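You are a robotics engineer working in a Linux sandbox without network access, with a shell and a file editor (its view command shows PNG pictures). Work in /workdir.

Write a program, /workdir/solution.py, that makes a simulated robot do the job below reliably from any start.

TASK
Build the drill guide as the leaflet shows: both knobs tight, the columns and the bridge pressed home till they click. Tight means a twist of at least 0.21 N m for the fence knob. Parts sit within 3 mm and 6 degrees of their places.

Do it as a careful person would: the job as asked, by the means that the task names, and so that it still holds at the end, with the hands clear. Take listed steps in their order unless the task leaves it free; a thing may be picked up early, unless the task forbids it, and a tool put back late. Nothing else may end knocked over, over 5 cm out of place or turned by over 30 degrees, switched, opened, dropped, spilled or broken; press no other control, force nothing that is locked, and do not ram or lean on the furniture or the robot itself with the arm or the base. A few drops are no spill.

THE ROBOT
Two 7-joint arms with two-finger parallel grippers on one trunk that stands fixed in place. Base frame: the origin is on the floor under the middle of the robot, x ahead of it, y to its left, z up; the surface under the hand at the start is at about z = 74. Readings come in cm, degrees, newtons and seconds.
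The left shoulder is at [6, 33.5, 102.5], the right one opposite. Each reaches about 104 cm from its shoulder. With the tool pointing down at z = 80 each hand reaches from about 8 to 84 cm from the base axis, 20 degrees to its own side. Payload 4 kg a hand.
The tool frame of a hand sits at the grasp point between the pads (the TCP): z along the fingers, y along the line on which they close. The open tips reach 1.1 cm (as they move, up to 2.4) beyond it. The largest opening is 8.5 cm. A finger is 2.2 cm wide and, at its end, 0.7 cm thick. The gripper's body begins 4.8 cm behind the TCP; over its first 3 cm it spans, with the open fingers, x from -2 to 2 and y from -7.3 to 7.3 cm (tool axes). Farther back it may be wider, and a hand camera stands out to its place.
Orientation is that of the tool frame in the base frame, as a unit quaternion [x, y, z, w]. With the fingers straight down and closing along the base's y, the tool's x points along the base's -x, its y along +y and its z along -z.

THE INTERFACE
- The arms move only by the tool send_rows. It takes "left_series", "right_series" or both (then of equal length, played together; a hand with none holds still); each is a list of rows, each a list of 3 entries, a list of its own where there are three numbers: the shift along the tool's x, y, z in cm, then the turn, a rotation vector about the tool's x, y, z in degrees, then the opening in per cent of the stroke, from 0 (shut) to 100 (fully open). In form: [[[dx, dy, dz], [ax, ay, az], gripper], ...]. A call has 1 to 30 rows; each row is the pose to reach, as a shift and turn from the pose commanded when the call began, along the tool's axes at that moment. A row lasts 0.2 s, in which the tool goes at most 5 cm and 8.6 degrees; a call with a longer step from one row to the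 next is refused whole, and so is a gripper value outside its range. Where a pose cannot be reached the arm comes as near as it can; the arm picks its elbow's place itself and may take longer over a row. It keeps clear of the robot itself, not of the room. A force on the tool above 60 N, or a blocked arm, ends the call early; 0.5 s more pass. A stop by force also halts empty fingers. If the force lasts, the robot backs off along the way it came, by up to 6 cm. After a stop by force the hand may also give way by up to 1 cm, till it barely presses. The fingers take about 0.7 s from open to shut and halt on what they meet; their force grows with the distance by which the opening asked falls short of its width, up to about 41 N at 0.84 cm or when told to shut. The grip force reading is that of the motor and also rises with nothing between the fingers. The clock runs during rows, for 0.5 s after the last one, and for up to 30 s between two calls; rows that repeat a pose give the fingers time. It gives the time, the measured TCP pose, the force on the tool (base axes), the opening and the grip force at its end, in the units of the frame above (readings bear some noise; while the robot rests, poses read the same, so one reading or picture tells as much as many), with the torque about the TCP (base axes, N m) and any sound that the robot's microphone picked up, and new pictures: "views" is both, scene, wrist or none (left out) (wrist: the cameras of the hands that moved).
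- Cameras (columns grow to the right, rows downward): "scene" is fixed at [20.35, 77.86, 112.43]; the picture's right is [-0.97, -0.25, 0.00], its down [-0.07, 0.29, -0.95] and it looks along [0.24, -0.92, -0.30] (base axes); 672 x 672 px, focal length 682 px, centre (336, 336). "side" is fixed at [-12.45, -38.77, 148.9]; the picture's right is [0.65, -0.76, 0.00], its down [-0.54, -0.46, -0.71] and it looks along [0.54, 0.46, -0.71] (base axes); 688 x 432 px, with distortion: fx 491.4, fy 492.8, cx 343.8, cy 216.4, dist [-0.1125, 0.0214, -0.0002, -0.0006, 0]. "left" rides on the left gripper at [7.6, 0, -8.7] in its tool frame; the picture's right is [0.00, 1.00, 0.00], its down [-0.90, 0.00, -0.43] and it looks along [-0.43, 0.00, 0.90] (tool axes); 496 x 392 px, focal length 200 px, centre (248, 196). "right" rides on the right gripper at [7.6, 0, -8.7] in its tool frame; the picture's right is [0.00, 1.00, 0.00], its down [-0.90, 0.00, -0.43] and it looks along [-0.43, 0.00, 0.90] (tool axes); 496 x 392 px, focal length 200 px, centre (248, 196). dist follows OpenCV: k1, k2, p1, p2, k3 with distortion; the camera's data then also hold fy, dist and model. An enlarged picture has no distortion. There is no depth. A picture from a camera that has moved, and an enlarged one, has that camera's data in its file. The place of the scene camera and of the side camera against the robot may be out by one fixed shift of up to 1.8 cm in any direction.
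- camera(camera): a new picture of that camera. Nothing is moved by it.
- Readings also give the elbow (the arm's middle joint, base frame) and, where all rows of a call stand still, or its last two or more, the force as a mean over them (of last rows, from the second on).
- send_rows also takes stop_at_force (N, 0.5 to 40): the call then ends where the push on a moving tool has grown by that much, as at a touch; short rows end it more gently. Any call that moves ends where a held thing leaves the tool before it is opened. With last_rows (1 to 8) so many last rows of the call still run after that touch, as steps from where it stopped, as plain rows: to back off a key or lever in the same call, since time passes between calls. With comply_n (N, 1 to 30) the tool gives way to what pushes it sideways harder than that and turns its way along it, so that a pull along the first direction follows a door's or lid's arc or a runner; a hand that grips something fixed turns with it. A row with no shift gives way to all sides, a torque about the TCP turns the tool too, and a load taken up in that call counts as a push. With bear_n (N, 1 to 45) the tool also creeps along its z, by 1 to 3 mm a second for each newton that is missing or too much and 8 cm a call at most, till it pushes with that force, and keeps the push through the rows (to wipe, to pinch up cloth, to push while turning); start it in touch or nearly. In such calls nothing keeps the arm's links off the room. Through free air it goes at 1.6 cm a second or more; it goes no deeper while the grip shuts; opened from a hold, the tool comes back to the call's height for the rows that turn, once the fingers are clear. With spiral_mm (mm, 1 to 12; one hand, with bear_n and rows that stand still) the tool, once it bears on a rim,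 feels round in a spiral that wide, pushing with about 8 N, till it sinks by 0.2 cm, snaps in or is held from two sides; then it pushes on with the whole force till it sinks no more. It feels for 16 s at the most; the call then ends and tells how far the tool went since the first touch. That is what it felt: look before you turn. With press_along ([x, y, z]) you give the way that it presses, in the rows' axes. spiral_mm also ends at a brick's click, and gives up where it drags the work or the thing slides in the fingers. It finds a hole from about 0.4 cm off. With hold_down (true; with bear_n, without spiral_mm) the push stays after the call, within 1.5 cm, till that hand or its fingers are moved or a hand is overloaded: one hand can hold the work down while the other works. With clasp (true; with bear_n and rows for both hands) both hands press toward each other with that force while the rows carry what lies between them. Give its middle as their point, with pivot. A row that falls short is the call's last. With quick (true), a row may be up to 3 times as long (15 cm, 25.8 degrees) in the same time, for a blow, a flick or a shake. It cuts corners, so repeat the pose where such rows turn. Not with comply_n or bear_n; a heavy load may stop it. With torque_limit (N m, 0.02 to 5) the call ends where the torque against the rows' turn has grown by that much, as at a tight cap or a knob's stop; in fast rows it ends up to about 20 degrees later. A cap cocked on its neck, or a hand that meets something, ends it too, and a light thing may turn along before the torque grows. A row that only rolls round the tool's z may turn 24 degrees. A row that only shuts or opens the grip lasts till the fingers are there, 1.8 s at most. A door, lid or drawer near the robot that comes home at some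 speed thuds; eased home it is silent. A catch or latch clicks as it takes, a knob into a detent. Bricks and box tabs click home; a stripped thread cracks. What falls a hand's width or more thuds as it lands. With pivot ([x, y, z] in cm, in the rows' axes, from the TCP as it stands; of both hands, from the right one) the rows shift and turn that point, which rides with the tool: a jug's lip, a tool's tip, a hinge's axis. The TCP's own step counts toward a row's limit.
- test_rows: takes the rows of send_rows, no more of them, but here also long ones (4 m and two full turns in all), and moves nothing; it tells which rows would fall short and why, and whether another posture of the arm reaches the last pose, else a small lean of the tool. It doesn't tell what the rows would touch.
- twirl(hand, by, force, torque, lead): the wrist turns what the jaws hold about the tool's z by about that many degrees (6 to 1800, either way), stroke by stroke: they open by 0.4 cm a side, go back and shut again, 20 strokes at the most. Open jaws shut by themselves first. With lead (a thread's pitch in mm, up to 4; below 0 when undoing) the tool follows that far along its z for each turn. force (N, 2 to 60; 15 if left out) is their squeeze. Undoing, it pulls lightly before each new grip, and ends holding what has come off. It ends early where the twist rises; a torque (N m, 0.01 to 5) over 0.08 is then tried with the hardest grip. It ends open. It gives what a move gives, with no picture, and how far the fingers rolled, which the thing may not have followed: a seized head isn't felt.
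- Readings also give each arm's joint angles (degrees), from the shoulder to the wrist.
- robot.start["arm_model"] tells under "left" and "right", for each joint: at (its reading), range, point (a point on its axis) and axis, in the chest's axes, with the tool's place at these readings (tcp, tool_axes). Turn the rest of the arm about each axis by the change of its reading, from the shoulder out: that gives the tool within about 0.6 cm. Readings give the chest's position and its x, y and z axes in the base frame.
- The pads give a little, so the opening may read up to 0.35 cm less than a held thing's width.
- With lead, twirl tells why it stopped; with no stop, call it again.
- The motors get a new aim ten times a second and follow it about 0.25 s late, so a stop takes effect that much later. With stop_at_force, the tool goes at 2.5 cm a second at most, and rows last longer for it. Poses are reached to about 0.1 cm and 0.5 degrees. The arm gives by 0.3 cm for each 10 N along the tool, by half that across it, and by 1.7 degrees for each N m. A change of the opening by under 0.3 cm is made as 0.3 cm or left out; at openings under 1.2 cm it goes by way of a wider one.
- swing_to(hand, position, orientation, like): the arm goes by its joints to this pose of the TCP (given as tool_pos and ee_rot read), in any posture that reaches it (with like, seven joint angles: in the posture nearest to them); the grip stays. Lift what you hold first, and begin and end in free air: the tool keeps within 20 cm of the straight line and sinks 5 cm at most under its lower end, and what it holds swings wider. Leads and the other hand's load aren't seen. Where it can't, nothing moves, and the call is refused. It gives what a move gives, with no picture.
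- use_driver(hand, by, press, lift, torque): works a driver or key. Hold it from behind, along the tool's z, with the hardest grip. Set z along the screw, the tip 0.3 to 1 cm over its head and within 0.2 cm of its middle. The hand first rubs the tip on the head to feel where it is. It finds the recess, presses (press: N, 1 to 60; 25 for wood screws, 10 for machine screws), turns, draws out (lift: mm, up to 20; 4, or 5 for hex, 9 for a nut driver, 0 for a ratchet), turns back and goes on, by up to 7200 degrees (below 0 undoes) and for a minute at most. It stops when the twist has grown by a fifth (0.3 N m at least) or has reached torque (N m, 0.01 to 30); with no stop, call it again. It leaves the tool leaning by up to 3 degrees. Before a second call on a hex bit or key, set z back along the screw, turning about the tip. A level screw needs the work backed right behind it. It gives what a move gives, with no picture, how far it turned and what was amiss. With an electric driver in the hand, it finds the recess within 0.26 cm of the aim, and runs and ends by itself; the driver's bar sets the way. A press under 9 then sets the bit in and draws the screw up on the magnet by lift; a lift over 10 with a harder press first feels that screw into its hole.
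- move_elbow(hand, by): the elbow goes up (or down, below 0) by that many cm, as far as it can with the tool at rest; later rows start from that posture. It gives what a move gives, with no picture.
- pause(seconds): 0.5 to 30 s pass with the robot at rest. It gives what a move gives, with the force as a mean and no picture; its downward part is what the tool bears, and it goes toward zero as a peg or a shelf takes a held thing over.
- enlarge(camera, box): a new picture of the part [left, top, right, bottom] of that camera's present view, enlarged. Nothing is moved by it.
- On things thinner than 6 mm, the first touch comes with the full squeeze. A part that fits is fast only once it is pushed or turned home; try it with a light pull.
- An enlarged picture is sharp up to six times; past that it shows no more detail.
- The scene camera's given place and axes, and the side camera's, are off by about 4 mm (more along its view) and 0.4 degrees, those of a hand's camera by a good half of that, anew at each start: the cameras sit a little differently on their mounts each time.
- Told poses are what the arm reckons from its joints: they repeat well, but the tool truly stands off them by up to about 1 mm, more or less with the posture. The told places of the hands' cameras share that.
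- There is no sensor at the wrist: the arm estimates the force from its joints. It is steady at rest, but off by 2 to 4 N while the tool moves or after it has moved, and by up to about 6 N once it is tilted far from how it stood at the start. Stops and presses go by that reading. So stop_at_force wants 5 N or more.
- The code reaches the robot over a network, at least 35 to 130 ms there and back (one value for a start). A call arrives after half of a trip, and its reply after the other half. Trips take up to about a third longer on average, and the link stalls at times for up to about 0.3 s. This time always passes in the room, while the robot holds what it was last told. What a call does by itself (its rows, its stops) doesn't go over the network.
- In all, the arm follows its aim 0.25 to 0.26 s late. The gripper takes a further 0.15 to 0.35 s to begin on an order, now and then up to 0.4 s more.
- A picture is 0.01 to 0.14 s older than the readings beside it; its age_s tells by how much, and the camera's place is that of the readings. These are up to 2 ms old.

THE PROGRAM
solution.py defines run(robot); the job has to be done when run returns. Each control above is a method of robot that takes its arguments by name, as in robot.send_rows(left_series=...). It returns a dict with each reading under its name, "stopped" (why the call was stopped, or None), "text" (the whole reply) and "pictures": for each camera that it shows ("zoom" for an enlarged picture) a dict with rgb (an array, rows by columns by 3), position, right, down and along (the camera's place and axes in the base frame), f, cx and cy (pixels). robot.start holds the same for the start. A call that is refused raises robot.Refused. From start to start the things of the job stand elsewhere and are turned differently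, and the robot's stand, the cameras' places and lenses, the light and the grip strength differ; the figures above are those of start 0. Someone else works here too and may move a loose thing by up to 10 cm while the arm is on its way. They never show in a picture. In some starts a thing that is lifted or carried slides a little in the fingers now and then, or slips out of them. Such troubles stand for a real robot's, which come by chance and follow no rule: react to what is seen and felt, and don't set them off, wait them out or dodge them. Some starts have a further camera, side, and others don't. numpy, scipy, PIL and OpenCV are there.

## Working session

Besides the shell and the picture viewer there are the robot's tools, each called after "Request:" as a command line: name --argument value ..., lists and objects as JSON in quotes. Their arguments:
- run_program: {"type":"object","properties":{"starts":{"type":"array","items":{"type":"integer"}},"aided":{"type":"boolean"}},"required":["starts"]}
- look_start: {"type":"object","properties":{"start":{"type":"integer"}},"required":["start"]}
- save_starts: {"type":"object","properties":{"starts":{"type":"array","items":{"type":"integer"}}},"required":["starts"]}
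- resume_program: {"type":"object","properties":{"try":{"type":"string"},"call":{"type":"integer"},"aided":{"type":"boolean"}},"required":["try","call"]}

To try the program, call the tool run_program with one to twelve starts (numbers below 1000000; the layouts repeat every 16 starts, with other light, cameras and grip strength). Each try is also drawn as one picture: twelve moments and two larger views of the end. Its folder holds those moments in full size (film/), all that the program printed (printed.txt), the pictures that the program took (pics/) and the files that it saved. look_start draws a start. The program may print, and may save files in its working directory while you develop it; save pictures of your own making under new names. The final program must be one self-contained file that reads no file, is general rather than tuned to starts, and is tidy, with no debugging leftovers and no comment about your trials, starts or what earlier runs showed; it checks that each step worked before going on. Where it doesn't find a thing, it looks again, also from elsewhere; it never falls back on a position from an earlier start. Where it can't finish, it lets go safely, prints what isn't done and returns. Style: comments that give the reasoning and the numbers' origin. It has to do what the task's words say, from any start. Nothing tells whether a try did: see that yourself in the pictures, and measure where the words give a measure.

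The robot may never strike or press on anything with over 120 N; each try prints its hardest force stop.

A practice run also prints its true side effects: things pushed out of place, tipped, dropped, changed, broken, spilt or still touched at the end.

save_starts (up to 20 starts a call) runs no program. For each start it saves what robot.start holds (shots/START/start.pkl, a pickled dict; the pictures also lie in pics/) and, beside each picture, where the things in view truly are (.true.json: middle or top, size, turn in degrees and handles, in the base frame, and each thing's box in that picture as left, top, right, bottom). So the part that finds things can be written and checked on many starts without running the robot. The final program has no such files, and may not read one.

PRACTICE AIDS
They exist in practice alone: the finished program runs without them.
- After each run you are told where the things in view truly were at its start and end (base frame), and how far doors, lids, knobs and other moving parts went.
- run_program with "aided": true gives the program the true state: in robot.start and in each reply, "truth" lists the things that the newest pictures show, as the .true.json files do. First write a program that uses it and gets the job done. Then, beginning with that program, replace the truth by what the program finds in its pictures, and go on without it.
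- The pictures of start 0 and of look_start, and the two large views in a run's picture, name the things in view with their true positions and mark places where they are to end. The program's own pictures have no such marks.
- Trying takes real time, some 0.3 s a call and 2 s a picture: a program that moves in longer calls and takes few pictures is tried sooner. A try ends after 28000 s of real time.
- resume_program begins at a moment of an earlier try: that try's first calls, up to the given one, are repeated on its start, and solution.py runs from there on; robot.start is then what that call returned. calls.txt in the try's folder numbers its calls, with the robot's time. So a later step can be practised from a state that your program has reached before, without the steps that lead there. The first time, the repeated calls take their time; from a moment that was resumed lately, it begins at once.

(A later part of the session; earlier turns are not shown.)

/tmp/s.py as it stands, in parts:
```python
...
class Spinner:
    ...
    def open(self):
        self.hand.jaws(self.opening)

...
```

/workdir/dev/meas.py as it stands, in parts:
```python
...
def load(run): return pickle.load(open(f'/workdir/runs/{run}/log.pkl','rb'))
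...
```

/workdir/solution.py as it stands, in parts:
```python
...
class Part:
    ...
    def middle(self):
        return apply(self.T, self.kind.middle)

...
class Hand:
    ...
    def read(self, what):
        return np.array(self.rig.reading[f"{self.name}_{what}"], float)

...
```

```bash
cd /workdir; cat dev/lg.sh; cat dev/replay.py; cat dev/t34.py; cat dev/dv.py; for s in 54 60; do echo == $s; cat runs/027_start$s/printed.txt | head -30; done
```

```text
#!/bin/bash
# lg.sh run [from to]: compact log
f=/workdir/runs/$1/dev.txt
sed -E 's/!! (left|right) joints allow a turn about the tool.s z of: \[[-0-9., ]*\] ?\|?//; s/\(left hand\)//; s/\(right hand\)//; s/the force on the tool changed by as much as was asked.*/TOUCH/; s/; the commanded pose now lies.*//; s/stop_at_force/saf/; s/ +/ /g' $f | awk -v a=${2:-0} -v b=${3:-99999} '($1+0>=a && $1+0<=b)'
"""replay(run, upto): runs the current dev code on a logged try; stops at call `upto` and gives the frames."""
import pickle, sys, numpy as np
class Stop(BaseException): pass
def replay(run, upto, src=None, quiet=True):
    start, log = pickle.load(open('/workdir/runs/%s/log.pkl' % run, 'rb'))
    G = {'__name__': 'offline'}
    exec(compile(open(src or '/workdir/runs/%s/solution.py' % run).read(), 'sol', 'exec'), G)
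    if quiet: G['_say'] = lambda *a: None
    class R:
        class Refused(Exception): pass
        n = 0
        def __getattr__(s, name):
            def f(**k):
                if s.n >= upto: 
                    e = Stop(); fr = sys._getframe(); e.frames = {}
                    while fr: e.frames.setdefault(fr.f_code.co_name, dict(fr.f_locals)); fr = fr.f_back
                    raise e
                nm, kk, r = log[s.n]; s.n += 1
                assert nm == name, (s.n, nm, name)
                if isinstance(r, str): raise s.Refused(r)
                return r
            return f
    r = R(); r.start = start
    try: G['run'](r)
    except Stop as e: return G, e.frames, log
import sys, pickle, numpy as np, cv2
run=sys.argv[1]; calls=[int(a) for a in sys.argv[2].split(',')]; cols=int(sys.argv[3]) if len(sys.argv)>3 else 4
s,L=pickle.load(open('/workdir/runs/%s/log.pkl'%run,'rb'))
ims=[]
for c in calls:
    for p in L[c-1][2].get('pictures',{}).values():
        im=cv2.resize(np.ascontiguousarray(p['rgb']),(400,int(400*p['rgb'].shape[0]/p['rgb'].shape[1]))); im=np.pad(im,((0,370-im.shape[0]),(0,0),(0,0)))
        cv2.putText(im,str(c),(3,14),0,0.5,(255,255,0),1); ims.append(im)
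while len(ims)%cols: ims.append(0*ims[0])
cv2.imwrite('/tmp/v.png',np.vstack([np.hstack(ims[i:i+cols]) for i in range(0,len(ims),cols)])[...,::-1])
import pickle,sys,json,glob,time,os
for _f in ('a_geom','b_parts','c_fit','d_find','e_arm','f_plan','g_knob','g_job'):
    if os.path.exists(f'/workdir/dev/{_f}.py'): exec(compile(open(f'/workdir/dev/{_f}.py').read(),f'/workdir/dev/{_f}.py','exec'))
from meas import load,save,plane
np.set_printoptions(precision=2,suppress=True,linewidth=170)
def draw(view,items,scale=1,gamma=.75):
    im=cv2.resize((255*(view.rgb/255.)**gamma).astype(np.uint8),None,fx=scale,fy=scale,interpolation=cv2.INTER_CUBIC)
    for shape,T,*col in items:
        p=Edges(shape,T,view).points
        for q in (view.project(apply(T,p))+.5)*scale-.5: cv2.circle(im,(int(q[0]*8),int(q[1]*8)),6,col[0] if col else (255,0,255),-1,cv2.LINE_AA,3)
    return im
def crop(view,items,centre,size,out=300):
    s=out/(size*view.scale(centre)); c=view.project(centre)
    M=np.array([[s,0,out/2-s*c[0]],[0,s,out/2-s*c[1]]])
    im=cv2.warpAffine((255*(view.rgb/255.)**.75).astype(np.uint8),M,(out,out),flags=cv2.INTER_CUBIC)
    for shape,T,*col in items:
        p=Edges(shape,T,view).points
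        for q in view.project(apply(T,p))*s+M[:,2]: cv2.circle(im,(int(q[0]*8),int(q[1]*8)),6,col[0] if col else (255,0,255),-1,cv2.LINE_AA,3)
    return im
def pic_of(v): return dict(position=v.eye,right=v.frame[:3,0],down=v.frame[:3,1],along=v.frame[:3,2],f=v.f,cx=v.middle[0]+.5,cy=v.middle[1]+.5,rgb=v.rgb)
SURV={int(f.split('start')[1].split('/')[0]):f for f in glob.glob('/workdir/runs/01[345]_start*/log.pkl')}
NAMES={'drill bush':BUSH,'edge fence':FENCE,'spring seat':SEAT,'return spring':SPRING,'guide carriage':CARRIAGE,'depth stop':STOP,'stop ring':RING,'fence knob':KNOB,'guide column':COLUMN,'top bridge':BRIDGE}
def survey(n,cal=True):
    d=pickle.load(open(SURV[n],'rb')); lens={h:Lens() for h in('left','right')}
    V={}
    for l in d['log']: V.setdefault(l['tag'],[]).append(View(l['pic'],lens[l['hand']]))
    B=min((np.array(t['centre']) for t in d['truth'] if t['name']=='guide column'),key=lambda c:c[1])-[9,18.5,0]; B[2]=75.2
    T=pose(B); f=f'/workdir/dev/cache/cal{n}.pkl'
    if cal:
        if not os.path.exists(f):
            T,s=calibrate(V['base']+V['close'],pose(B+[.3,-.3,0],rot_z(1.)),.003); pickle.dump((T,s,{h:lens[h].mount for h in lens}),open(f,'wb'))
        T,s,M=pickle.load(open(f,'rb'))
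        for h in M: lens[h].mount=M[h]
        d['support']=s
    g=np.array([(x,y,0) for x in np.arange(-19,13,1.) for y in np.arange(-28,29,1.)])+B
    for l in lens.values():
        l.gains=(BOARD_RGB/np.median(np.vstack([sample(v.rgb,v.project(g)[v.inside(v.project(g))][None])[0] for v in V['survey'] if v.lens is l]),0)).astype(np.float32)
    d['B']=B; d['lens']=lens
    return d,V,T
def truth_err(kind,T,truth):
    best=None
    for t in truth:
        if NAMES.get(t['name']) is kind:
            pts=kind.shape.skin()[0]; c=apply(T,(pts.min(0)+pts.max(0))/2)
            e=c-np.array(t['centre'])
            if best is None or norm(e)<norm(best[0]): best=(e,t)
    if best is None: return False,'no truth'
    e,t=best; a,b=tilt_of(T),t['tilt']
    if kind.reversible: a,b=min(a,180-a),min(b,180-b)
    ok=norm(e)<.6 and abs(a-b)<15 and (kind.round or abs(wrap(yaw_of(T)-t['yaw']-90))<10 or b>40)
    return ok,('OK ' if ok else '-- ')+'%s tilt %3.0f/%3d'%(e,a,b)+('' if kind.round else ' yaw %4.0f/%4.0f'%(yaw_of(T),wrap(t['yaw']+90)))
def bench_of(n):
    d,V,T=survey(n); views=V['survey']+V['start']
    b=Bench(74.); b.base=T; b.find_board(views); b.find_clutter(views)
    return d,V,b
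def set_of(run):
    if isinstance(run,int):
        d,V,b=bench_of(run); return d['truth'],V['survey']+V['start'],b
    d=pickle.load(open('/workdir/dev/cache/S_%s.pkl'%run,'rb')); L=[Lens(),Lens()]
    for l,(m,g) in zip(L,d['lens']): l.mount,l.gains=m,g
    views=[View(v['pic'],L[v['hand']],[(gripper(8.5),v['tool'])]) for v in d['V']]
    b=Bench(74.); b.base=d['base']; b.find_board(views); b.find_clutter(views)
    return d['truth'],views,b
KINDS={k.name:k for k in sum(FAMILIES,[])}
def load_job(f):
    d=pickle.load(open(f,'rb'))
    class R: start=d['start']
    job=Job(R()); b=job.bench
    b.base,b.board,b.floor,b.clutter=d['base'],d['board'],d['floor'],d['clutter']
    b.fixed=[(globals()[n],T) for n,T in d['fixed']]; b.loose=[Part(KINDS[n],T,s) for n,T,s in d['loose']]; b.built=[(KINDS[n],T) for n,T in d['built']]
    return job
def show_plan(job,part,p,direct):
    B=job.bench.base[:3,3]
    print(part.kind.name,p.hand.name,direct,'cost %.1f w %.1f gap %.2f drop %.1f lean %.0f %.0f'%(p.cost,p.width,p.gap,p.drop,180-tilt_of(part.T@p.grasp),180-tilt_of(p.goal@p.grasp)),'tcp in part',p.grasp[:3,3],'goal',p.goal[:3,3]-B,'tilt %.0f yaw %.0f'%(tilt_of(p.goal),yaw_of(p.goal)),flush=True)
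def chain(job,part,step):
    for _ in range(4):
        t0=time.process_time()
        try: p,direct=plan_for(job.bench,part,job.bench.base@step.start,step.may_drop,[(h,0) for h in job.hands])
        except Trouble as e: print(e); return
        print('%.0fs'%(time.process_time()-t0),end=' '); show_plan(job,part,p,direct)
        if direct: return
        part.T=p.goal
== 54
fence: the fence has left the fingers
fence: the fence lies where the fingers can't get at it
fence: the fence lies where the fingers can't get at it
fence: the fence lies where the fingers can't get at it
fence: the fence lies where the fingers can't get at it
fence: the fence lies where the fingers can't get at it
fence: the fence lies where the fingers can't get at it
fence: the fence lies where the fingers can't get at it
fence: the fence lies where the fingers can't get at it
fence: the fence lies where the fingers can't get at it
Stopped: the fence is not in its place. Not done: fence, bush, column, column, spring seat, spring seat, spring, spring, carriage, stop ring, depth stop, bridge
== 60
fence: the fence has left the fingers
fence: the fence lies where the fingers can't get at it
fence: the fence lies where the fingers can't get at it
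fence: the fence lies where the fingers can't get at it
fence: the fence lies where the fingers can't get at it
fence: the fence lies where the fingers can't get at it
fence: the fence lies where the fingers can't get at it
fence: the fence lies where the fingers can't get at it
fence: the fence lies where the fingers can't get at it
fence: the fence lies where the fingers can't get at it
Stopped: the fence is not in its place. Not done: fence, bush, column, column, spring seat, spring seat, spring, spring, carriage, stop ring, depth stop, bridge
```

```bash
cd /workdir; grep -v " \. [lr] " runs/027_start62/dev.txt | grep -v "   fit " | cut -c1-220 | sed -n 18,140p
```

```text
        stop ring [-18.22  25.86   0.62] tilt 0 yaw 0 score 0.71 
        bush [-1.17 13.95  1.22] tilt 0 yaw -27 score 0.62 
        depth stop [-18.61 -16.47   5.31] tilt 0 yaw 3 score 0.51 
        spring seat [-11.68   9.79   0.56] tilt 1 yaw 7 score 0.65 
        knob [-13.9  -10.37   1.32] tilt 0 yaw 3 score 0.63 
        knob [-13.98 -21.9    1.29] tilt 0 yaw 0 score 0.61 
        spring seat [9.72 2.04 0.4 ] tilt 0 yaw 11 score 0.52 (99s)
  40   70.8 >> do fence
  44  108.5 inspect fence [-14.92   0.12   1.76] tilt 0 yaw 0 score 0.71 ERR [-0.1   0.22 -0.16] tilt 0/0 from [-14.88  -0.12   1.84] 0.69 
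  44  108.5 plan_for left True cost 0.7 gap 0.80 drop 0.0 lean 0 0 held [ 0.08 -0.05  1.85] goal [-4.8  -0.02  0.2 ] 0 
  46  112.1    scored take 1 0.66 shift [-0.01 -0.04  0.  ] turn 0.9 ERR [-0.11  0.19 -0.15] tilt 1/0
  50  118.2 DROP fence [-14.97   0.21  10.48]
  54  123.1 TROUBLE travel the fence has left the fingers
  54  123.1 >> recover
  58  130.4 inspect fence [-14.86   0.1    1.74] tilt 0 yaw 1 score 0.77 ERR [-0.04  0.21 -0.17] tilt 0/0 from [-15.01   0.15   1.64] 1.00 
  58  130.4 plan_for left True cost 0.7 gap 0.80 drop 0.0 lean 0 0 held [ 0.08 -0.05  1.85] goal [-4.8  -0.02  0.2 ] 0 
  60  135.2    scored take 1 0.65 shift [-0.01  0.02  0.  ] turn 0.9 ERR [-0.05  0.24 -0.17] tilt 1/0
  67  143.2 play_of [0. 0. 0.] 
  74  152.2    scored sits 1 0.77 shift [ 0.05  0.02 -0.08] turn 1.2 ERR [-0.16  0.15 -0.15] tilt 1/0
  74  152.2 sits fence True 
  74  152.2 >> do bush
  78  159.2 inspect bush [-1.21 13.98  1.24] tilt 0 yaw -30 score 0.74 ERR [-0.14  0.1  -0.06] tilt 0/0 from [-1.17 13.95  1.22] 0.62 
  78  159.2 plan_for left True cost 0.1 gap 0.80 drop 0.5 lean 0 0 held [0.   0.   1.89] goal [1.42 0.14 0.1 ] 0 
  80  162.0    scored take 1 0.62 shift [ 0.01 -0.   -0.03] turn 0.2 ERR [-0.13  0.1  -0.09] tilt 0/0
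  84  167.4 DROP bush [ 0.91  2.9  10.07]
  88  172.7 TROUBLE travel the bush has left the fingers
  88  172.7 >> recover
  92  178.7 inspect bush [-0.48 -1.64  1.55] tilt 34 yaw 152 score 0.30 ERR [ 0.06  0.07 -0.93] tilt 34/180 from [0.94 2.86 1.2 ] 1.00 (3s)
  92  178.7 plan_for left True cost 2.8 gap 0.35 drop 0.4 lean 5 30 held [0.22 0.   2.35] goal [1.42 0.14 0.1 ] 0 
  94  186.9    scored take 1 0.33 shift [ 0.02  0.03 -0.  ] turn 0.4 ERR [ 0.08  0.1  -0.93] tilt 34/180
 101  197.6 play_of [0. 0. 0.] 
 108  205.5    scored sits 1 0.43 shift [-0.04 -0.02 -0.42] turn 2.2 ERR [ 0.06  0.32 -1.79] tilt 2/145
 114  215.1    scored sits 3 0.30 shift [-0.06 -0.08  0.2 ] turn 2.2 ERR [ 0.02  0.3  -1.17] tilt 2/145
 114  215.1 sits bush True 
 114  215.1 >> do column
 118  223.3 inspect column [ 8.9  18.54  8.29] tilt 0 yaw -9 score 0.58 ERR [-0.12  0.06 -0.09] tilt 0/0 from [ 8.94 18.59  8.29] 0.50 
 118  223.3 plan_for left True cost 0.0 gap 0.80 drop 0.0 lean 0 0 held [0.  0.  7.6] goal [ 1.43 -5.35  1.2 ] 0 
 120  227.9    scored take 1 0.57 shift [-0.01  0.02  0.01] turn 0.2 ERR [-0.13  0.08 -0.07] tilt 0/0
 124  233.3 DROP column [ 6.82 11.92 22.95]
 128  239.1 TROUBLE travel the column has left the fingers
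 128  239.1 >> recover
 132  246.1 inspect column [ 6.74 12.02  8.27] tilt 0 yaw -47 score 0.59 ERR [-0.09  0.04 -0.11] tilt 0/0 from [ 6.8  11.94  8.29] 1.00 
 132  246.1 plan_for left True cost 0.0 gap 0.80 drop 0.0 lean 0 0 held [0.  0.  7.6] goal [ 1.43 -5.35  1.2 ] 0 
 134  251.7    scored take 1 0.58 shift [-0.01 -0.    0.01] turn 0.0 ERR [-0.09  0.04 -0.1 ] tilt 0/0
 141  261.4 play_of [0. 0. 0.] 
 152  277.3    scored sits 1 0.52 shift [ 0.03 -0.03  0.08] turn 0.4 ERR [-0.11  0.19  0.  ] tilt 0/0
 152  277.3 sits column True 
 152  277.3 >> press_home column
 152  277.3 >> do column
 156  285.5 inspect column [ 8.91 25.03  8.28] tilt 0 yaw -2 score 0.40 ERR [-0.11  0.06 -0.1 ] tilt 0/0 from [ 8.96 25.11  8.35] 0.39 
 156  285.5 plan_for left True cost 0.0 gap 0.80 drop 0.0 lean 0 0 held [0.  0.  7.6] goal [1.3  5.71 1.2 ] 0 
 158  288.0    scored take 1 0.51 shift [-0.03  0.01  0.02] turn 0.1 ERR [-0.14  0.07 -0.09] tilt 0/0
 162  293.6 DROP column [ 2.54  8.8  22.87]
 166  301.5 TROUBLE travel the column has left the fingers
 166  301.5 >> recover
 170  308.6 inspect column [ 5.24 -2.58  0.89] tilt 90 yaw -174 score 0.44 ERR [ 3.71  2.95 -8.69] tilt 90/0 from [2.48 8.78 8.29] 1.00 
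 170  308.6 TROUBLE plan_for the column lies where the fingers can't get at it
 170  308.6 >> recover
 175  347.9 inspect column [5.49 0.06 0.3 ] tilt 89 yaw 18 score 0.45 ERR [ 3.97  5.58 -9.27] tilt 89/0 from [ 5.24 -2.58  0.89] 0.44 
 175  347.9 TROUBLE plan_for the column lies where the fingers can't get at it
 175  347.9 >> recover
 179  382.1 inspect column [ 5.22 -0.22 -0.3 ] tilt 88 yaw 151 score 0.46 ERR [ 3.69  5.3  -9.88] tilt 88/0 from [5.49 0.06 0.3 ] 0.45 
 179  382.1 TROUBLE plan_for the column lies where the fingers can't get at it
 179  382.1 >> recover
 183  416.2 inspect column [ 5.23 -0.1  -0.33] tilt 86 yaw 128 score 0.49 ERR [ 3.71  5.43 -9.91] tilt 86/0 from [ 5.22 -0.22 -0.3 ] 0.46 
 183  416.2 TROUBLE plan_for the column lies where the fingers can't get at it
 183  416.2 >> recover
 187  449.4 inspect column [ 5.19 -0.12 -0.48] tilt 86 yaw 126 score 0.51 ERR [  3.66   5.4  -10.05] tilt 86/0 from [ 5.23 -0.1  -0.33] 0.49 
 187  449.4 TROUBLE plan_for the column lies where the fingers can't get at it
 187  449.4 >> recover
 191  481.2 inspect column [ 5.15 -0.23 -0.53] tilt 86 yaw 120 score 0.53 ERR [  3.63   5.29 -10.11] tilt 86/0 from [ 5.19 -0.12 -0.48] 0.51 
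 191  481.2 TROUBLE plan_for the column lies where the fingers can't get at it
 191  481.2 >> recover
 195  511.5 inspect column [ 5.16 -0.25 -0.53] tilt 86 yaw 120 score 0.51 ERR [  3.64   5.27 -10.11] tilt 86/0 from [ 5.15 -0.23 -0.53] 0.53 
 195  511.5 TROUBLE plan_for the column lies where the fingers can't get at it
 195  511.5 >> recover
 199  542.3 inspect column [ 5.16 -0.21 -0.52] tilt 85 yaw 120 score 0.52 ERR [  3.64   5.31 -10.09] tilt 85/0 from [ 5.16 -0.25 -0.53] 0.51 
 199  542.3 TROUBLE plan_for the column lies where the fingers can't get at it
 199  542.3 >> recover
 203  574.6 inspect column [ 5.15 -0.25 -0.52] tilt 85 yaw 120 score 0.52 ERR [  3.63   5.28 -10.1 ] tilt 85/0 from [ 5.16 -0.21 -0.52] 0.52 
 203  574.6 TROUBLE plan_for the column lies where the fingers can't get at it
 203  574.6 >> recover
 203  574.6 TROUBLE do the column is not in its place
 203  574.6 >> recover
 205  602.8 END real 1021 cpu 345 rss 537
```

```bash
cd /workdir/dev; python t34.py 027_start62 90,92,94,108,110,112,114,168,170,173,175,179 4
```

```text
(no output)
```

View /tmp/v.png

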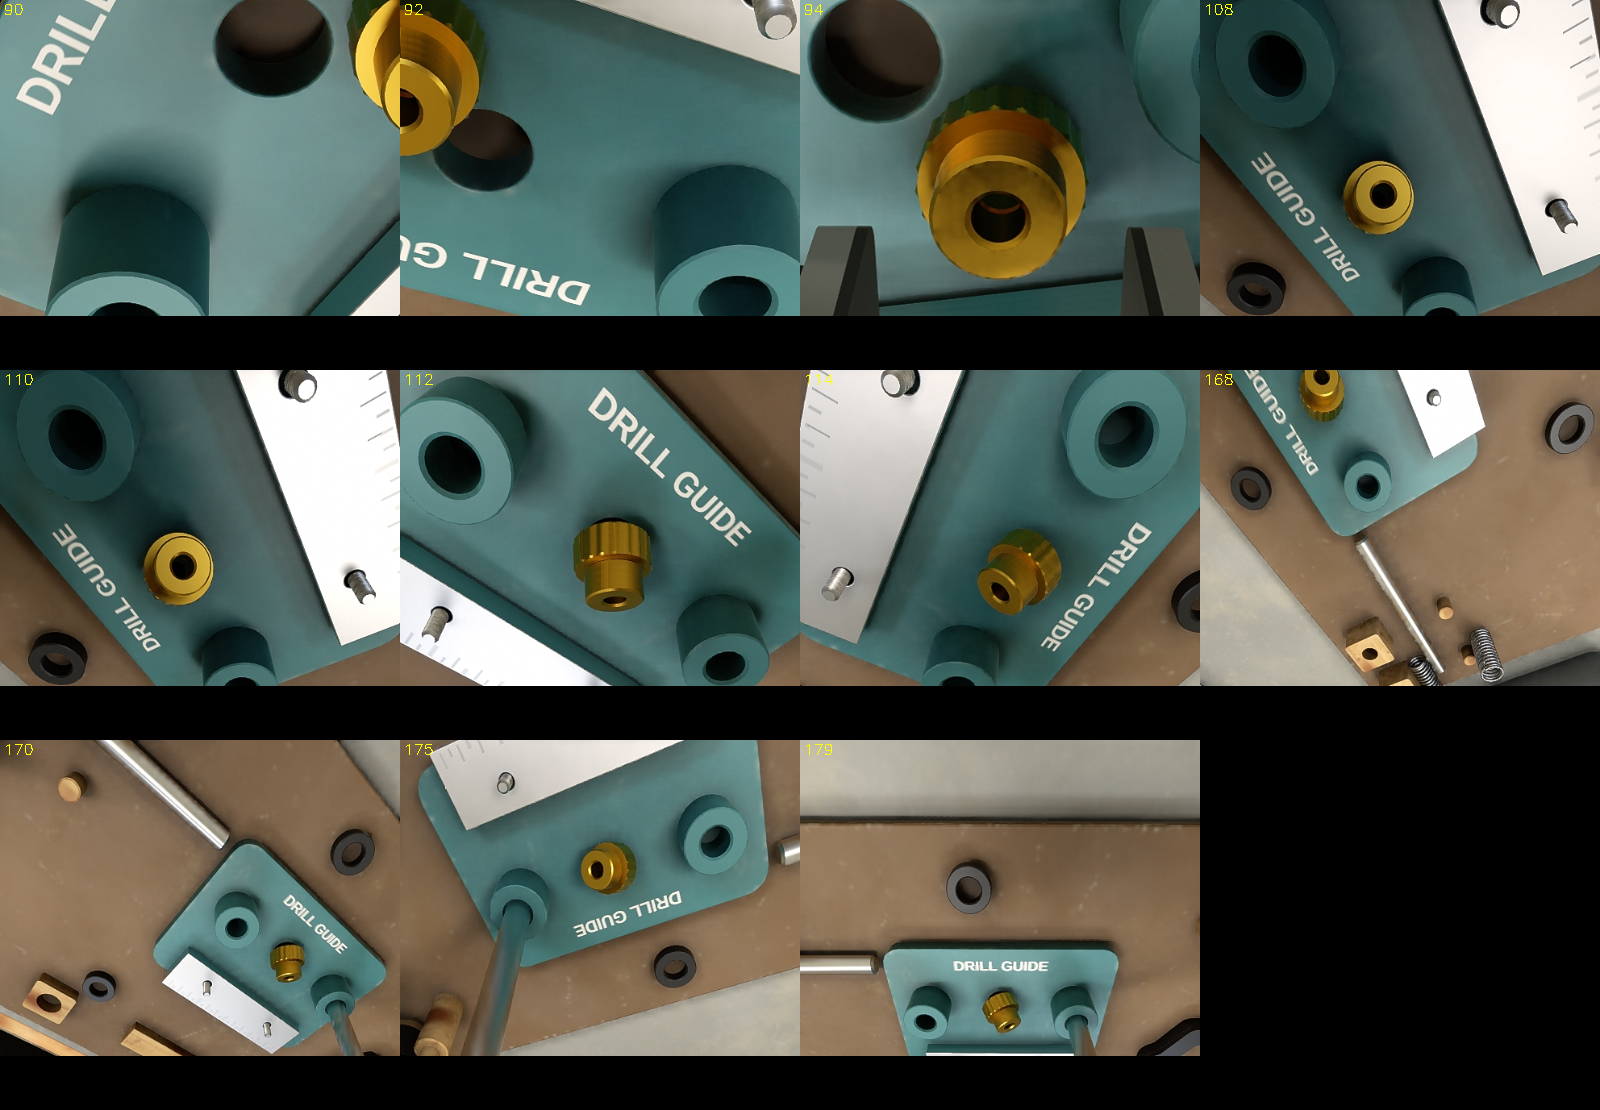

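```bash
cd /workdir; for s in 58 59 63; do echo == $s; grep -v " \. [lr] " runs/027_start$s/dev.txt | grep -v "   fit \|scored\|>> recover\|play_of" | cut -c1-190 | sed -n '/>> do fence/,$p' | head -48; done
```

```text
== 58
  40   67.9 >> do fence
  44  105.6 inspect fence [-14.76  -0.02   1.87] tilt 0 yaw -0 score 0.64 ERR [-0.01  0.05  0.05] tilt 0/0 from [-14.86  -0.     1.82] 0.63 
  44  105.6 plan_for right True cost 0.7 gap 0.80 drop 0.0 lean 0 0 held [-0.08  0.05  1.85] goal [-4.8   0.01  0.2 ] 0 
  51  121.1 DROP fence [-14.94   0.06  10.58]
  55  126.2 TROUBLE travel the fence has left the fingers
  59  133.5 inspect fence [-14.88  -0.16   1.73] tilt 0 yaw -0 score 0.60 ERR [-0.12  0.   -0.1 ] tilt 0/0 from [-14.85  -0.09   1.64] 1.00 
  59  133.5 plan_for right True cost 0.4 gap 0.80 drop 0.0 lean 0 0 held [-0.08  0.05  1.85] goal [-4.8   0.01  0.2 ] 0 
  75  155.9 sits fence True 
  75  155.9 >> do bush
  80  167.8 inspect bush [-16.14  24.14   1.24] tilt 0 yaw 0 score 0.67 ERR [-0.03  0.02  0.03] tilt 0/0 from [-16.16  24.18   1.26] 0.62 
  80  167.8 plan_for left True cost 1.4 gap 0.80 drop 0.5 lean 22 22 held [0.17 0.   2.16] goal [ 1.51 -0.02  0.1 ] 0 
  86  177.6 DROP bush [-3.7   6.46 10.42]
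  90  184.2 TROUBLE travel the bush has left the fingers
  94  192.7 inspect bush [ 0.51 10.97  1.  ] tilt 177 yaw 172 score 0.46 ERR [0.01 0.06 0.03] tilt 177/180 from [-3.56  6.82  1.28] 1.00 
  94  192.7 plan_for left False cost 6.2 gap 0.80 drop 0.1 lean 20 68 held [-0.17  0.    1.91] goal [-11.93 -18.32   1.27] 90 (17s)
 100  220.6 >> lay_down
 107  234.4 TROUBLE lay_down the left hand stopped on its way (out of reach)
 108  235.4 TROUBLE travel the left hand stopped on its way (out of reach)
 109  236.4 TROUBLE travel the left hand stopped on its way (out of reach)
 110  237.5 TROUBLE travel the left hand stopped on its way (out of reach)
 111  238.5 TROUBLE travel the left hand stopped on its way (out of reach)
 112  239.5 TROUBLE travel the left hand stopped on its way (out of reach)
 113  240.5 TROUBLE travel the left hand stopped on its way (out of reach)
 114  241.5 TROUBLE travel the left hand stopped on its way (out of reach)
 115  242.5 TROUBLE travel the left hand stopped on its way (out of reach)
 115  242.5 TROUBLE do the bush is not in its place
 116  243.3 END real 494 cpu 107 rss 243
== 59
  39   55.3 >> do fence
  43   93.0 inspect fence [-14.14   3.8    1.73] tilt 0 yaw -163 score 0.70 ERR [ 0.   -0.1   0.04] tilt 0/0 from [-14.1    3.8    1.82] 0.66 
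  43   93.0 plan_for right True cost 0.8 gap 0.80 drop 0.0 lean 0 0 held [ 0.08 -0.05  1.85] goal [-4.8 -0.   0.2] 0 
  50  108.6 DROP fence [-6.65  0.82 10.44]
  54  117.1 TROUBLE travel the fence has left the fingers
  58  124.0 inspect fence [-6.46  0.98  1.75] tilt 7 yaw 40 score 0.27 ERR [ 0.19  0.01 -0.94] tilt 7/23 from [-6.65  0.63  1.64] 1.00 (8s)
  70  158.8 inspect fence [-7.56  1.16  1.44] tilt 96 yaw 48 score 0.32 ERR [-0.35  0.53 -0.61] tilt 96/23 from [-6.29  2.44  0.52] 0.17 (6s)
  70  158.8 TROUBLE plan_for the fence lies where the fingers can't get at it
  74  174.1 inspect fence [-1.59 -4.82  1.99] tilt 6 yaw 40 score 0.22 ERR [ 5.04 -5.74 -0.69] tilt 6/23 from [-7.56  1.16  1.44] 0.32 (7s)
  85  211.4 inspect fence [23.51  5.42  0.17] tilt 1 yaw 177 score 0.22 ERR [30.33  4.39 -2.53] tilt 1/23 from [13.96  4.54  1.53] 0.19 (5s)
  85  211.4 >> overview
  98  231.4 >> overview
 115  265.2 inspect fence [-20.58   6.26   0.49] tilt 67 yaw 0 score 0.29 ERR [-13.33   5.4   -1.92] tilt 67/23 from [-19.64   1.33   1.93] 0.35 (5s)
 126  297.0 inspect fence [-6.39  1.11  2.62] tilt 21 yaw 39 score 0.42 ERR [ 0.25  0.01 -0.04] tilt 21/23 from [-6.74  1.08  0.5 ] 0.28 
 126  297.0 plan_for right True cost 2.3 gap 0.80 drop 0.0 lean 17 7 held [-1.41 -0.05  2.2 ] goal [-4.8 -0.   0.2] 0 
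 144  325.8 sits fence True 
 144  325.8 >> do bush
 149  339.5 inspect bush [-6.55 24.02  1.2 ] tilt 0 yaw 1 score 0.79 ERR [ 0.02 -0.02  0.13] tilt 0/0 from [-6.48 24.02  1.29] 0.58 
 149  339.5 plan_for left True cost 0.4 gap 0.80 drop 0.5 lean 0 0 held [0.   0.   1.89] goal [1.69 0.12 0.1 ] 0 
 155  349.6 DROP bush [-1.07  8.08  9.9 ]
 159  357.7 TROUBLE travel the bush has left the fingers
 163  363.6 inspect bush [-1.2   8.11  2.43] tilt 0 yaw 9 score 0.74 ERR [ 0.07 -0.03  0.16] tilt 0/0 from [-1.15  8.2   1.2 ] 1.00 
 163  363.6 plan_for left True cost 1.3 gap 0.80 drop 0.5 lean 0 0 held [0.45 0.   1.89] goal [1.69 0.12 0.1 ] 0 
 180  390.8 sits bush True 
 180  390.8 >> do column
 185  401.4 inspect column [ 9.07 18.56  8.27] tilt 0 yaw -17 score 0.53 ERR [0.14 0.03 0.12] tilt 0/0 from [ 9.02 18.49  8.32] 0.47 
 185  401.4 plan_for right True cost 0.3 gap 0.80 drop 0.0 lean 8 7 held [-0.8  -0.    7.05] goal [ 1.69 -5.39  1.2 ] 0 
 191  413.1 DROP column [ 3.39 -0.3  22.44]
 195  419.8 TROUBLE travel the column has left the fingers
 199  426.7 inspect column [ 3.78 -0.78  8.28] tilt 0 yaw 70 score 0.46 ERR [ 0.25 -0.12 -1.08] tilt 0/0 from [ 3.4  -0.46  8.29] 1.00 
 199  426.7 plan_for right True cost 0.0 gap 0.80 drop 0.0 lean 0 0 held [0.  0.  7.6] goal [ 1.69 -5.39  1.2 ] 0 
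 206  438.8 TROUBLE travel the column has left the fingers
 210  445.6 inspect column [5.25 3.15 8.16] tilt 5 yaw 1 score 0.26 ERR [13.62 14.91  7.6 ] tilt 5/90 from [ 3.52 -1.35  8.28] 1.00 
 221  469.6 inspect column [ 8.95 25.04  8.29] tilt 0 yaw -5 score 0.49 ERR [0.02 0.   0.13] tilt 0/0 from [ 9.15 25.01  8.28] 0.34 
 221  469.6 plan_for right True cost 1.2 gap 0.80 drop 0.0 lean 15 15 held [-1.58 -0.    7.39] goal [ 1.69 -5.39  1.2 ] 0 
 239  501.6 sits column True 
 239  501.6 >> press_home column
 245  513.0 >> do column
 250  523.5 inspect column [5.27 7.93 8.28] tilt 0 yaw -2 score 0.36 ERR [ 3.74 13.29 -1.08] tilt 0/0 from [ 9.49 18.91  8.17] 0.27 
 250  523.5 plan_for right True cost 0.0 gap 0.80 drop 0.0 lean 0 0 held [0.  0.  7.6] goal [1.65 5.64 1.2 ] 0 
 252  529.6 TROUBLE take the column is no longer where it was seen
 256  536.3 inspect column [-3.42  0.29  1.16] tilt 93 yaw -60 score 0.39 ERR [-4.95  5.65 -8.2 ] tilt 93/0 from [5.27 7.93 8.28] 0.36 
 256  536.3 TROUBLE plan_for the column lies where the fingers can't get at it
 260  573.2 inspect column [ 5.63 -1.96  0.81] tilt 90 yaw -176 score 0.38 ERR [ 4.1   3.4  -8.55] tilt 90/0 from [-3.42  0.29  1.16] 0.39 
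 260  573.2 TROUBLE plan_for the column lies where the fingers can't get at it
 264  607.0 inspect column [5.72 0.51 0.29] tilt 92 yaw -142 score 0.45 ERR [ 4.2   5.87 -9.06] tilt 92/0 from [ 5.63 -1.96  0.81] 0.38 
 264  607.0 TROUBLE plan_for the column lies where the fingers can't get at it
 268  641.0 inspect column [5.66 0.36 0.2 ] tilt 91 yaw -169 score 0.50 ERR [ 4.13  5.72 -9.16] tilt 91/0 from [5.72 0.51 0.29] 0.45 
== 63
  39   55.0 >> do fence
  43   92.6 inspect fence [-14.92  -0.06   1.75] tilt 0 yaw 0 score 0.76 ERR [-0.05  0.01 -0.15] tilt 0/0 from [-14.84  -0.03   1.85] 0.56 
  43   92.6 plan_for left True cost 0.4 gap 0.80 drop 0.0 lean 0 0 held [ 0.08 -0.05  1.85] goal [-4.8 -0.   0.2] 0 
  59  114.0 sits fence True 
  59  114.0 >> do bush
  63  120.9 inspect bush [-15.14  27.39   1.23] tilt 0 yaw -15 score 0.79 ERR [-0.02 -0.03 -0.05] tilt 0/0 from [-15.1   27.58   1.33] 0.31 
  63  120.9 plan_for left True cost 0.5 gap 0.80 drop 0.3 lean 7 7 held [0.06 0.   2.19] goal [ 1.43 -0.03  0.1 ] 0 
  69  130.4 DROP bush [-10.11  18.97  10.36]
  73  135.7 TROUBLE travel the bush has left the fingers
  77  141.2 inspect bush [-10.02  18.92   1.25] tilt 0 yaw -18 score 0.73 ERR [ 0.   -0.09 -0.04] tilt 0/0 from [-10.18  19.12   1.21] 1.00 
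  77  141.2 plan_for left True cost 0.1 gap 0.80 drop 0.5 lean 0 0 held [0.   0.   1.89] goal [ 1.43 -0.03  0.1 ] 0 
  93  161.3 sits bush True 
  93  161.3 >> do column
  97  169.0 inspect column [ 8.98 18.5   8.34] tilt 0 yaw 12 score 0.59 ERR [ 0.01 -0.02 -0.03] tilt 0/0 from [ 9.   18.38  8.33] 0.46 
  97  169.0 plan_for left True cost 0.6 gap 0.80 drop 0.0 lean 7 8 held [-0.8   0.    7.55] goal [ 1.48 -5.52  1.2 ] 0 
 103  181.4 DROP column [ 1.36 -5.33 22.87]
 107  187.0 TROUBLE travel the column has left the fingers
 112  200.3 inspect column [5.54 4.78 0.6 ] tilt 90 yaw 3 score 0.46 ERR [-8.64 10.96  0.03] tilt 90/97 from [ 1.44 -5.53  8.29] 1.00 
 112  200.3 plan_for right True cost 5.3 gap 0.80 drop 0.0 lean 15 75 held [5.89 0.   3.93] goal [ 1.48 -5.52  1.2 ] 0 
 115  206.2 TROUBLE take the column is no longer where it was seen
 119  213.6 inspect column [5.36 1.65 8.29] tilt 0 yaw -3 score 0.33 ERR [-8.81  7.83  7.72] tilt 0/97 from [5.54 4.78 0.6 ] 0.46 
 119  213.6 plan_for right True cost 0.0 gap 0.80 drop 0.0 lean 0 0 held [0.  0.  7.6] goal [ 1.48 -5.52  1.2 ] 0 
 125  224.4 TROUBLE take the fingers closed to 3.0 cm, not on the column
 129  231.4 inspect column [5.29 0.17 1.07] tilt 90 yaw -177 score 0.35 ERR [-8.89  6.36  0.5 ] tilt 90/97 from [5.36 1.65 8.29] 0.33 
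 129  231.4 TROUBLE plan_for the column lies where the fingers can't get at it
 133  268.2 inspect column [5.59 0.48 0.51] tilt 90 yaw -174 score 0.40 ERR [-8.59  6.67 -0.06] tilt 90/97 from [5.29 0.17 1.07] 0.35 
 133  268.2 TROUBLE plan_for the column lies where the fingers can't get at it
 137  300.7 inspect column [5.59 0.41 0.54] tilt 90 yaw -156 score 0.40 ERR [-8.59  6.59 -0.03] tilt 90/97 from [5.59 0.48 0.51] 0.40 
 137  300.7 TROUBLE plan_for the column lies where the fingers can't get at it
 141  330.4 inspect column [5.55 0.38 0.36] tilt 91 yaw 155 score 0.38 ERR [-8.63  6.57 -0.21] tilt 91/97 from [5.59 0.41 0.54] 0.40 
 141  330.4 TROUBLE plan_for the column lies where the fingers can't get at it
 145  361.7 inspect column [5.43 0.39 0.09] tilt 89 yaw -160 score 0.45 ERR [-8.75  6.57 -0.48] tilt 89/97 from [5.55 0.38 0.36] 0.38 
 145  361.7 TROUBLE plan_for the column lies where the fingers can't get at it
 149  390.8 inspect column [5.42 0.31 0.12] tilt 88 yaw -131 score 0.42 ERR [-8.76  6.5  -0.45] tilt 88/97 from [5.43 0.39 0.09] 0.45 
 149  390.8 TROUBLE plan_for the column lies where the fingers can't get at it
 153  419.1 inspect column [5.42 0.28 0.11] tilt 88 yaw -133 score 0.45 ERR [-8.75  6.47 -0.46] tilt 88/97 from [5.42 0.31 0.12] 0.42 
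 153  419.1 TROUBLE plan_for the column lies where the fingers can't get at it
 153  419.1 TROUBLE do the column is not in its place
 154  445.9 END real 782 cpu 285 rss 528
```

```bash
cd /workdir; grep -H "left the fingers" runs/0{1,2}*_start*/dev.txt | grep -v 027_ | cut -c1-200; echo; grep -h "scored sits" runs/02[1-6]_start*/dev.txt -A1 | grep -v "^--" | paste - - | awk '{for(i=1;i<=NF;i++) if($i=="sits" && $(i-1)!="scored"){k=$(i+1)" "$(i+2)}; print k, $5, $6}' | sort | awk '{k=$1" "$2; a[k]=a[k]" "$(NF-1)":"$NF} END{for(k in a) print k, a[k]}' | sort
```

```text
runs/021_start39/dev.txt:  87  184.4 TROUBLE travel the bush has left the fingers
runs/021_start39/dev.txt: 100  215.9 TROUBLE travel the bush has left the fingers
runs/021_start39/dev.txt: 132  288.6 TROUBLE travel the knob has left the fingers

bridge True  1:0.54 1:0.55 1:0.60 1:0.60 1:0.63 1:0.65 1:0.66
bush True  1:0.61 1:0.62 1:0.66 1:0.67 1:0.69 1:0.71 1:0.72 1:0.76 1:0.77 1:0.77
carriage True  1:0.49 1:0.51 1:0.51 1:0.51 1:0.53 1:0.54 1:0.55 1:0.57 1:0.59 1:0.63
column True  1:0.45 1:0.46 1:0.46 1:0.46 1:0.46 1:0.48 1:0.48 1:0.49 1:0.50 1:0.51 1:0.51 1:0.51 1:0.51 1:0.52 1:0.54 1:0.55
depth stop  1:0.44 1:0.60 3:0.42 3:0.48 3:0.48 3:0.50 3:0.54
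fence True  1:0.67 1:0.72 1:0.74 1:0.76 1:0.76 1:0.77 1:0.78 1:0.78 1:0.79 1:0.79
knob True  1:0.47 1:0.50 1:0.51 1:0.51 1:0.51 1:0.51 1:0.52 1:0.53 1:0.53 1:0.54 1:0.54 1:0.54 1:0.55 1:0.55 1:0.55 1:0.55 1:0.55 1:0.55 1:0.55 1:0.56 1:0.56 1:0.56 1:0.56 1:0.56 1:0.57 1:0.57 1:0.57 1:0.57 1:0.57 1:0.58 1:0.58 1:0.58 1:0.58 1:0.58 1:0.58 1:0.59 1:0.59 1:0.59 1:0.59 1:0.60 1:0.60 1:0.60 1:0.60 1:0.60 1:0.60 1:0.61 1:0.61 1:0.61 1:0.61 1:0.61 1:0.62 1:0.62 1:0.62 1:0.62 1:0.62 1:0.62 1:0.62 1:0.62 1:0.62 1:0.63 1:0.63 1:0.63 1:0.63 1:0.63 1:0.63 1:0.64 1:0.64 1:0.64 1:0.64 1:0.65 1:0.65 1:0.65 1:0.66 1:0.66 1:0.66 1:0.67 1:0.67 1:0.67 1:0.67 1:0.67 1:0.68 1:0.68
spring True  1:0.47 1:0.51 1:0.51 1:0.52 1:0.52 1:0.52 1:0.53 1:0.53 1:0.55 1:0.56 1:0.58 1:0.59 1:0.59 1:0.61 1:0.63 1:0.69
spring seat  1:0.56 1:0.57 1:0.59 1:0.59 1:0.60 1:0.62 1:0.64 1:0.64 1:0.65 1:0.65 1:0.66 1:0.67 1:0.68 1:0.68 1:0.69 1:0.73
stop ring  1:0.47 1:0.52 1:0.54 1:0.59 1:0.60 1:0.63 1:0.63 1:0.67 1:0.68 3:0.49 3:0.56 3:0.58
```

```bash
cd /workdir; dev/lg.sh 027_start58 95 111 | cut -c1-420; grep -n "" runs/027_start58/calls.txt | sed -n 103,109p | cut -c1-300; python - <<'E'
import pickle
s,L=pickle.load(open('/workdir/runs/027_start58/log.pkl','rb'))
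print(L[106][2]['text']); print(L[107][2]['text'])
E
```

```text
 95 192.7 . l 13 [0.61 8.99 5.95] F [0.3, -0.2, 1.9] Mz -0.16 w 4.16 0.0 [21, 42, -23, 100, 35, 59, 19] 
 96 214.4 scored take 1 0.69 shift [-0. 0.05 -0. ] turn 0.6 ERR [0.01 0.11 0.03] tilt 177/180
 96 214.4 fit take 3 shift [-0. 0.01 0.01] turn [-0.12 0.19 -0.04] support 0.70 ERR [0.01 0.07 0.04] tilt 177/180
 97 214.4 . l 2 [0.61 9.14 5.58] F [0.6, -0.4, 0.1] Mz -0.17 w 4.2 0.1 [21, 43, -22, 100, 35, 59, 19] 
 98 215.6 . l 8 {'saf': 6.0} [ 0.59 10.2 2.76] F [0.3, -1.7, 0.1] Mz -0.09 w 4.16 0.2 [21, 45, -21, 102, 37, 55, 17] 
 99 217.7 . l 1 [ 0.57 10.19 2.75] F [0.8, -0.7, 0.1] Mz -0.11 w 2.56 39.5 [20, 45, -21, 102, 37, 54, 17] 
 100 219.6 . l 2 [0.62 9.46 4.65] F [0.2, -0.1, -0.2] Mz -0.05 w 2.56 39.6 [21, 43, -22, 101, 35, 57, 19] 
 100 220.6 >> lay_down
 101 220.6 . l 19 [-12.47 -18.12 4.05] F [1.4, 0.3, -1.2] Mz -0.08 w 2.56 39.8 [72, 68, -31, 117, 108, 96, -172] 
 102 227.7 fit measure_hold 1 shift [ 0.09 -0.03 0.02] turn [-0.11 -0.34 0.09] support 0.61 ERR [0.03 0.07 0.06] tilt 90/92
 102 227.7 fit measure_hold 1 shift [-0.01 -0.03 0.15] turn [-0.1 -0.89 0.08] support 0.67 ERR [ 0.11 0.05 -0.08] tilt 91/92
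 103 227.7 . l 2 [-12.48 -18.14 4.03] F [1.4, 0.2, -1.2] Mz -0.08 w 2.56 40.5 [72, 68, -31, 117, 108, 96, -172] 
 104 228.8 . l 8 {'saf': 6.0} [-12.45 -18.18 2.26] F [-0.1, -0.8, 2.1] Mz 0.47 w 2.56 39.7 [73, 71, -30, 116, 109, 96, -174] stopped in row 8 : TOUCH
 105 231.1 . l 1 {'saf': 6.0} [-12.5 -18.18 2.23] F [0.5, -0.9, 1.9] Mz 0.45 w 2.56 39.5 [73, 71, -30, 116, 108, 97, -174] stopped in row 1 : TOUCH
 106 232.5 . l 1 [-12.5 -18.18 2.24] F [1.5, -1.1, 0.8] Mz 0.37 w 3.4 0.5 [73, 71, -30, 116, 108, 96, -174] 
 107 233.7 . l 2 [-14.41 -17.61 3.03] F [1.2, -1.3, 0.4] Mz 0.14 w 3.4 0.1 [74, 71, -32, 117, 106, 98, -175] !! left hand out of reach, approached as far as the arm can: row 1 (row 1: the arm would meet the robot's body; short by 0.9 cm and 0.0 degrees) | left joints allow a turn about the tool's z of: [140.0, 0.0]
 107 234.4 TROUBLE lay_down the left hand stopped on its way (out of reach)
 107 234.4 >> recover
 108 234.4 . l 23 [-14.5 -17.66 4.34] F [0.7, -0.3, 0.4] Mz -0.14 w 3.4 0.0 [75, 68, -31, 118, 104, 97, -174] !! left hand out of reach, approached as far as the arm can: row 1 (row 1: the arm would meet the robot's body; short by 1.8 cm and 0.0 degrees) | left joints allow a turn about the tool's z of: [340.0, 0.0]
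 108 235.4 TROUBLE travel the left hand stopped on its way (out of reach)
 108 235.4 >> recover
 109 235.4 . l 23 [-14.48 -17.67 4.35] F [0.7, -0.3, 0.4] Mz -0.15 w 3.4 0.0 [75, 68, -31, 118, 104, 97, -174] !! left hand out of reach, approached as far as the arm can: row 1 (row 1: the arm would meet the robot's body; short by 2.4 cm and 0.0 degrees) | left joints allow a turn about the tool's z of: [340.0, 0.0]
 109 236.4 TROUBLE travel the left hand stopped on its way (out of reach)
 109 236.4 >> recover
 110 236.4 . l 23 [-14.48 -17.66 4.35] F [0.8, -0.4, 0.5] Mz -0.14 w 3.4 0.0 [75, 68, -31, 118, 104, 97, -174] !! left hand out of reach, approached as far as the arm can: row 1 (row 1: the arm would meet the robot's body; short by 2.4 cm and 0.0 degrees) | left joints allow a turn about the tool's z of: [340.0, 0.0]
 110 237.5 TROUBLE travel the left hand stopped on its way (out of reach)
 110 237.5 >> recover
 111 237.5 . l 23 [-14.48 -17.67 4.35] F [0.8, -0.4, 0.4] Mz -0.13 w 3.4 0.0 [75, 68, -31, 118, 104, 97, -174] !! left hand out of reach, approached as far as the arm can: row 1 (row 1: the arm would meet the robot's body; short by 2.4 cm and 0.0 degrees) | left joints allow a turn about the tool's z of: [340.0, 0.0]
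 111 238.5 TROUBLE travel the left hand stopped on its way (out of reach)
 111 238.5 >> recover
103:103 228.8 s send_rows
104:104 231.1 s send_rows
105:105 232.5 s send_rows
106:106 233.7 s send_rows
107:107 234.4 s send_rows
108:108 235.4 s send_rows
109:109 236.4 s send_rows
clock: 234.4
left_tool_pos: [28.0, -10.63, 78.24]
left_ee_rot: [0.823, -0.109, 0.553, 0.071]
left_force: [1.2, -1.3, 0.4]
left_moment: [0.49, 0.11, 0.14]
left_gripper_width: 3.4
left_grip_force: 0.1
left_joint angles: [74.8, 71.0, -32.9, 117.4, 106.4, 98.8, -175.4]
left_elbow: [16.99, -5.1, 116.49]
left hand out of reach, approached as far as the arm can: row 1 (row 1: the arm would meet the robot's body; short by 0.9 cm and 0.0 degrees)
right_tool_pos: [44.98, -50.03, 101.97]
right_ee_rot: [0.819, 0.574, -0.001, -0.001]
right_force: [0.4, 0.2, 0.7]
right_moment: [-0.12, -0.08, 0.02]
right_gripper_width: 4.44
right_grip_force: 0.0
right_joint angles: [-3.1, 18.3, 28.2, 91.2, -8.9, 72.8, 102.8]
right_elbow: [19.39, -34.31, 142.29]
left joints allow a turn about the tool's z of: [140.0, 0.0]
chest position: [-0.01, 0.01, 102.48]
chest axes: [[1.0, 0.0, 0.0], [0.0, 1.0, 0.0], [0.0, 0.0, 1.0]]
clock: 235.4
left_tool_pos: [27.91, -10.68, 79.55]
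left_ee_rot: [0.822, -0.11, 0.554, 0.071]
left_force: [0.7, -0.3, 0.4]
left_moment: [0.38, 0.16, -0.14]
left_gripper_width: 3.4
left_grip_force: 0.0
left_joint angles: [75.7, 68.6, -31.9, 118.0, 104.9, 97.2, -174.8]
left_elbow: [16.2, -4.71, 118.21]
left hand out of reach, approached as far as the arm can: row 1 (row 1: the arm would meet the robot's body; short by 1.8 cm and 0.0 degrees)
right_tool_pos: [44.98, -50.03, 101.96]
right_ee_rot: [0.819, 0.574, -0.001, -0.001]
right_force: [0.5, -0.3, 0.6]
right_moment: [-0.06, -0.04, 0.02]
right_gripper_width: 4.44
right_grip_force: 0.0
right_joint angles: [-3.1, 18.3, 28.2, 91.2, -8.9, 72.8, 102.8]
right_elbow: [19.39, -34.31, 142.29]
left joints allow a turn about the tool's z of: [340.0, 0.0]
chest position: [-0.01, 0.01, 102.48]
chest axes: [[1.0, 0.0, 0.0], [0.0, 1.0, 0.0], [0.0, 0.0, 1.0]]
```

```bash
cd /workdir/dev; cat > t39.py <<'E'
"""Dumps the state at each inspect / find_parts of logged runs to cache/D_run.pkl"""
import pickle, sys, numpy as np
class Stop(BaseException): pass
for run in sys.argv[1:]:
    start, log = pickle.load(open('/workdir/runs/%s/log.pkl' % run, 'rb'))
    G = {'__name__': 'offline'}
    exec(compile(open('/workdir/runs/%s/solution.py' % run).read(), 'sol', 'exec'), G)
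    G['_say'] = lambda *a: None
    out = []
    def vw(v):
        f = v.told
        return dict(pic=dict(position=f[:3,3], right=f[:3,0], down=f[:3,1], along=f[:3,2], f=v.f, cx=v.middle[0]+.5, cy=v.middle[1]+.5, rgb=v.rgb), mount=v.lens.mount, gains=v.lens.gains, tool=v.screens[0][1], width=2*(v.screens[0][0].solids[1].centre[1]-v.screens[0][0].solids[1].core[1]))
    def state(b):
        names = {id(G[n]): n for n in ('FIXTURES', 'TUB')}
        return dict(base=b.base.copy(), board=b.board, fixed=[(names[id(s)], T) for s, T in b.fixed], loose=[(p.kind.name, p.T, p.score) for p in b.loose], built=[(k.name, T) for k, T in b.built])
    def truth():
        T = {}
        return [t for t in log[r.n - 1][2].get('truth', []) if 'centre' in t]
    ins, fp = G['Job'].inspect, G['Bench'].find_parts
    def inspect(j, s, seat):
        sT = s.T.copy(); p = ins(j, s, seat)
        out.append(dict(what='inspect', n=r.n, kind=s.kind.name, suspect=sT, score=s.score, seat=seat, views=[vw(v) for v in j.views], got=(p.T.copy(), p.score), truth=truth(), **state(j.bench))); return p
    def find_parts(b, kinds, views, rejected=()):
        if r.n > 45: out.append(dict(what='find', n=r.n, kind=[k.name for k in kinds], views=[vw(v) for v in views], truth=truth(), **state(b)))
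        return fp(b, kinds, views, rejected)
    G['Job'].inspect, G['Bench'].find_parts = inspect, find_parts
    class R:
        class Refused(Exception): pass
        n = 0
        def __getattr__(s, name):
            def f(**k):
                if s.n >= len(log) or sum(o['what']=='inspect' for o in out) > 16: raise Stop()
                nm, kk, rr = log[s.n]; s.n += 1
                assert nm == name, (s.n, nm, name)
                return rr
            return f
    r = R(); r.start = start
    try: G['run'](r)
    except Stop: pass
    b = G['_S']['job'].bench
    pickle.dump(dict(start=start, floor=b.floor, clutter=b.clutter, cases=out), open('cache/D_%s.pkl' % run, 'wb')); print(run, len(out), flush=True)
E
export OMP_NUM_THREADS=1; (python t39.py 027_start54 027_start59 027_start58 > /tmp/a.log 2>&1 &) ; timeout 570 python t39.py 027_start60 027_start62 027_start63 2>&1 | grep -v "^fence\|^column\|^bush"; grep -v "^fence\|^column\|^bush" /tmp/a.log
```

```text
Stopped: the fence is not in its place. Not done: fence, bush, column, column, spring seat, spring seat, spring, spring, carriage, stop ring, depth stop, bridge
027_start60 10
Stopped: the column is not in its place. Not done: column, spring seat, spring seat, spring, spring, carriage, stop ring, depth stop, bridge
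027_start62 16
027_start54 29
027_start59 22
Stopped: the bush is not in its place. Not done: bush, column, column, spring seat, spring seat, spring, spring, carriage, stop ring, depth stop, bridge
The hands could not be drawn back: the left hand stopped on its way (out of reach)
027_start58 4
```

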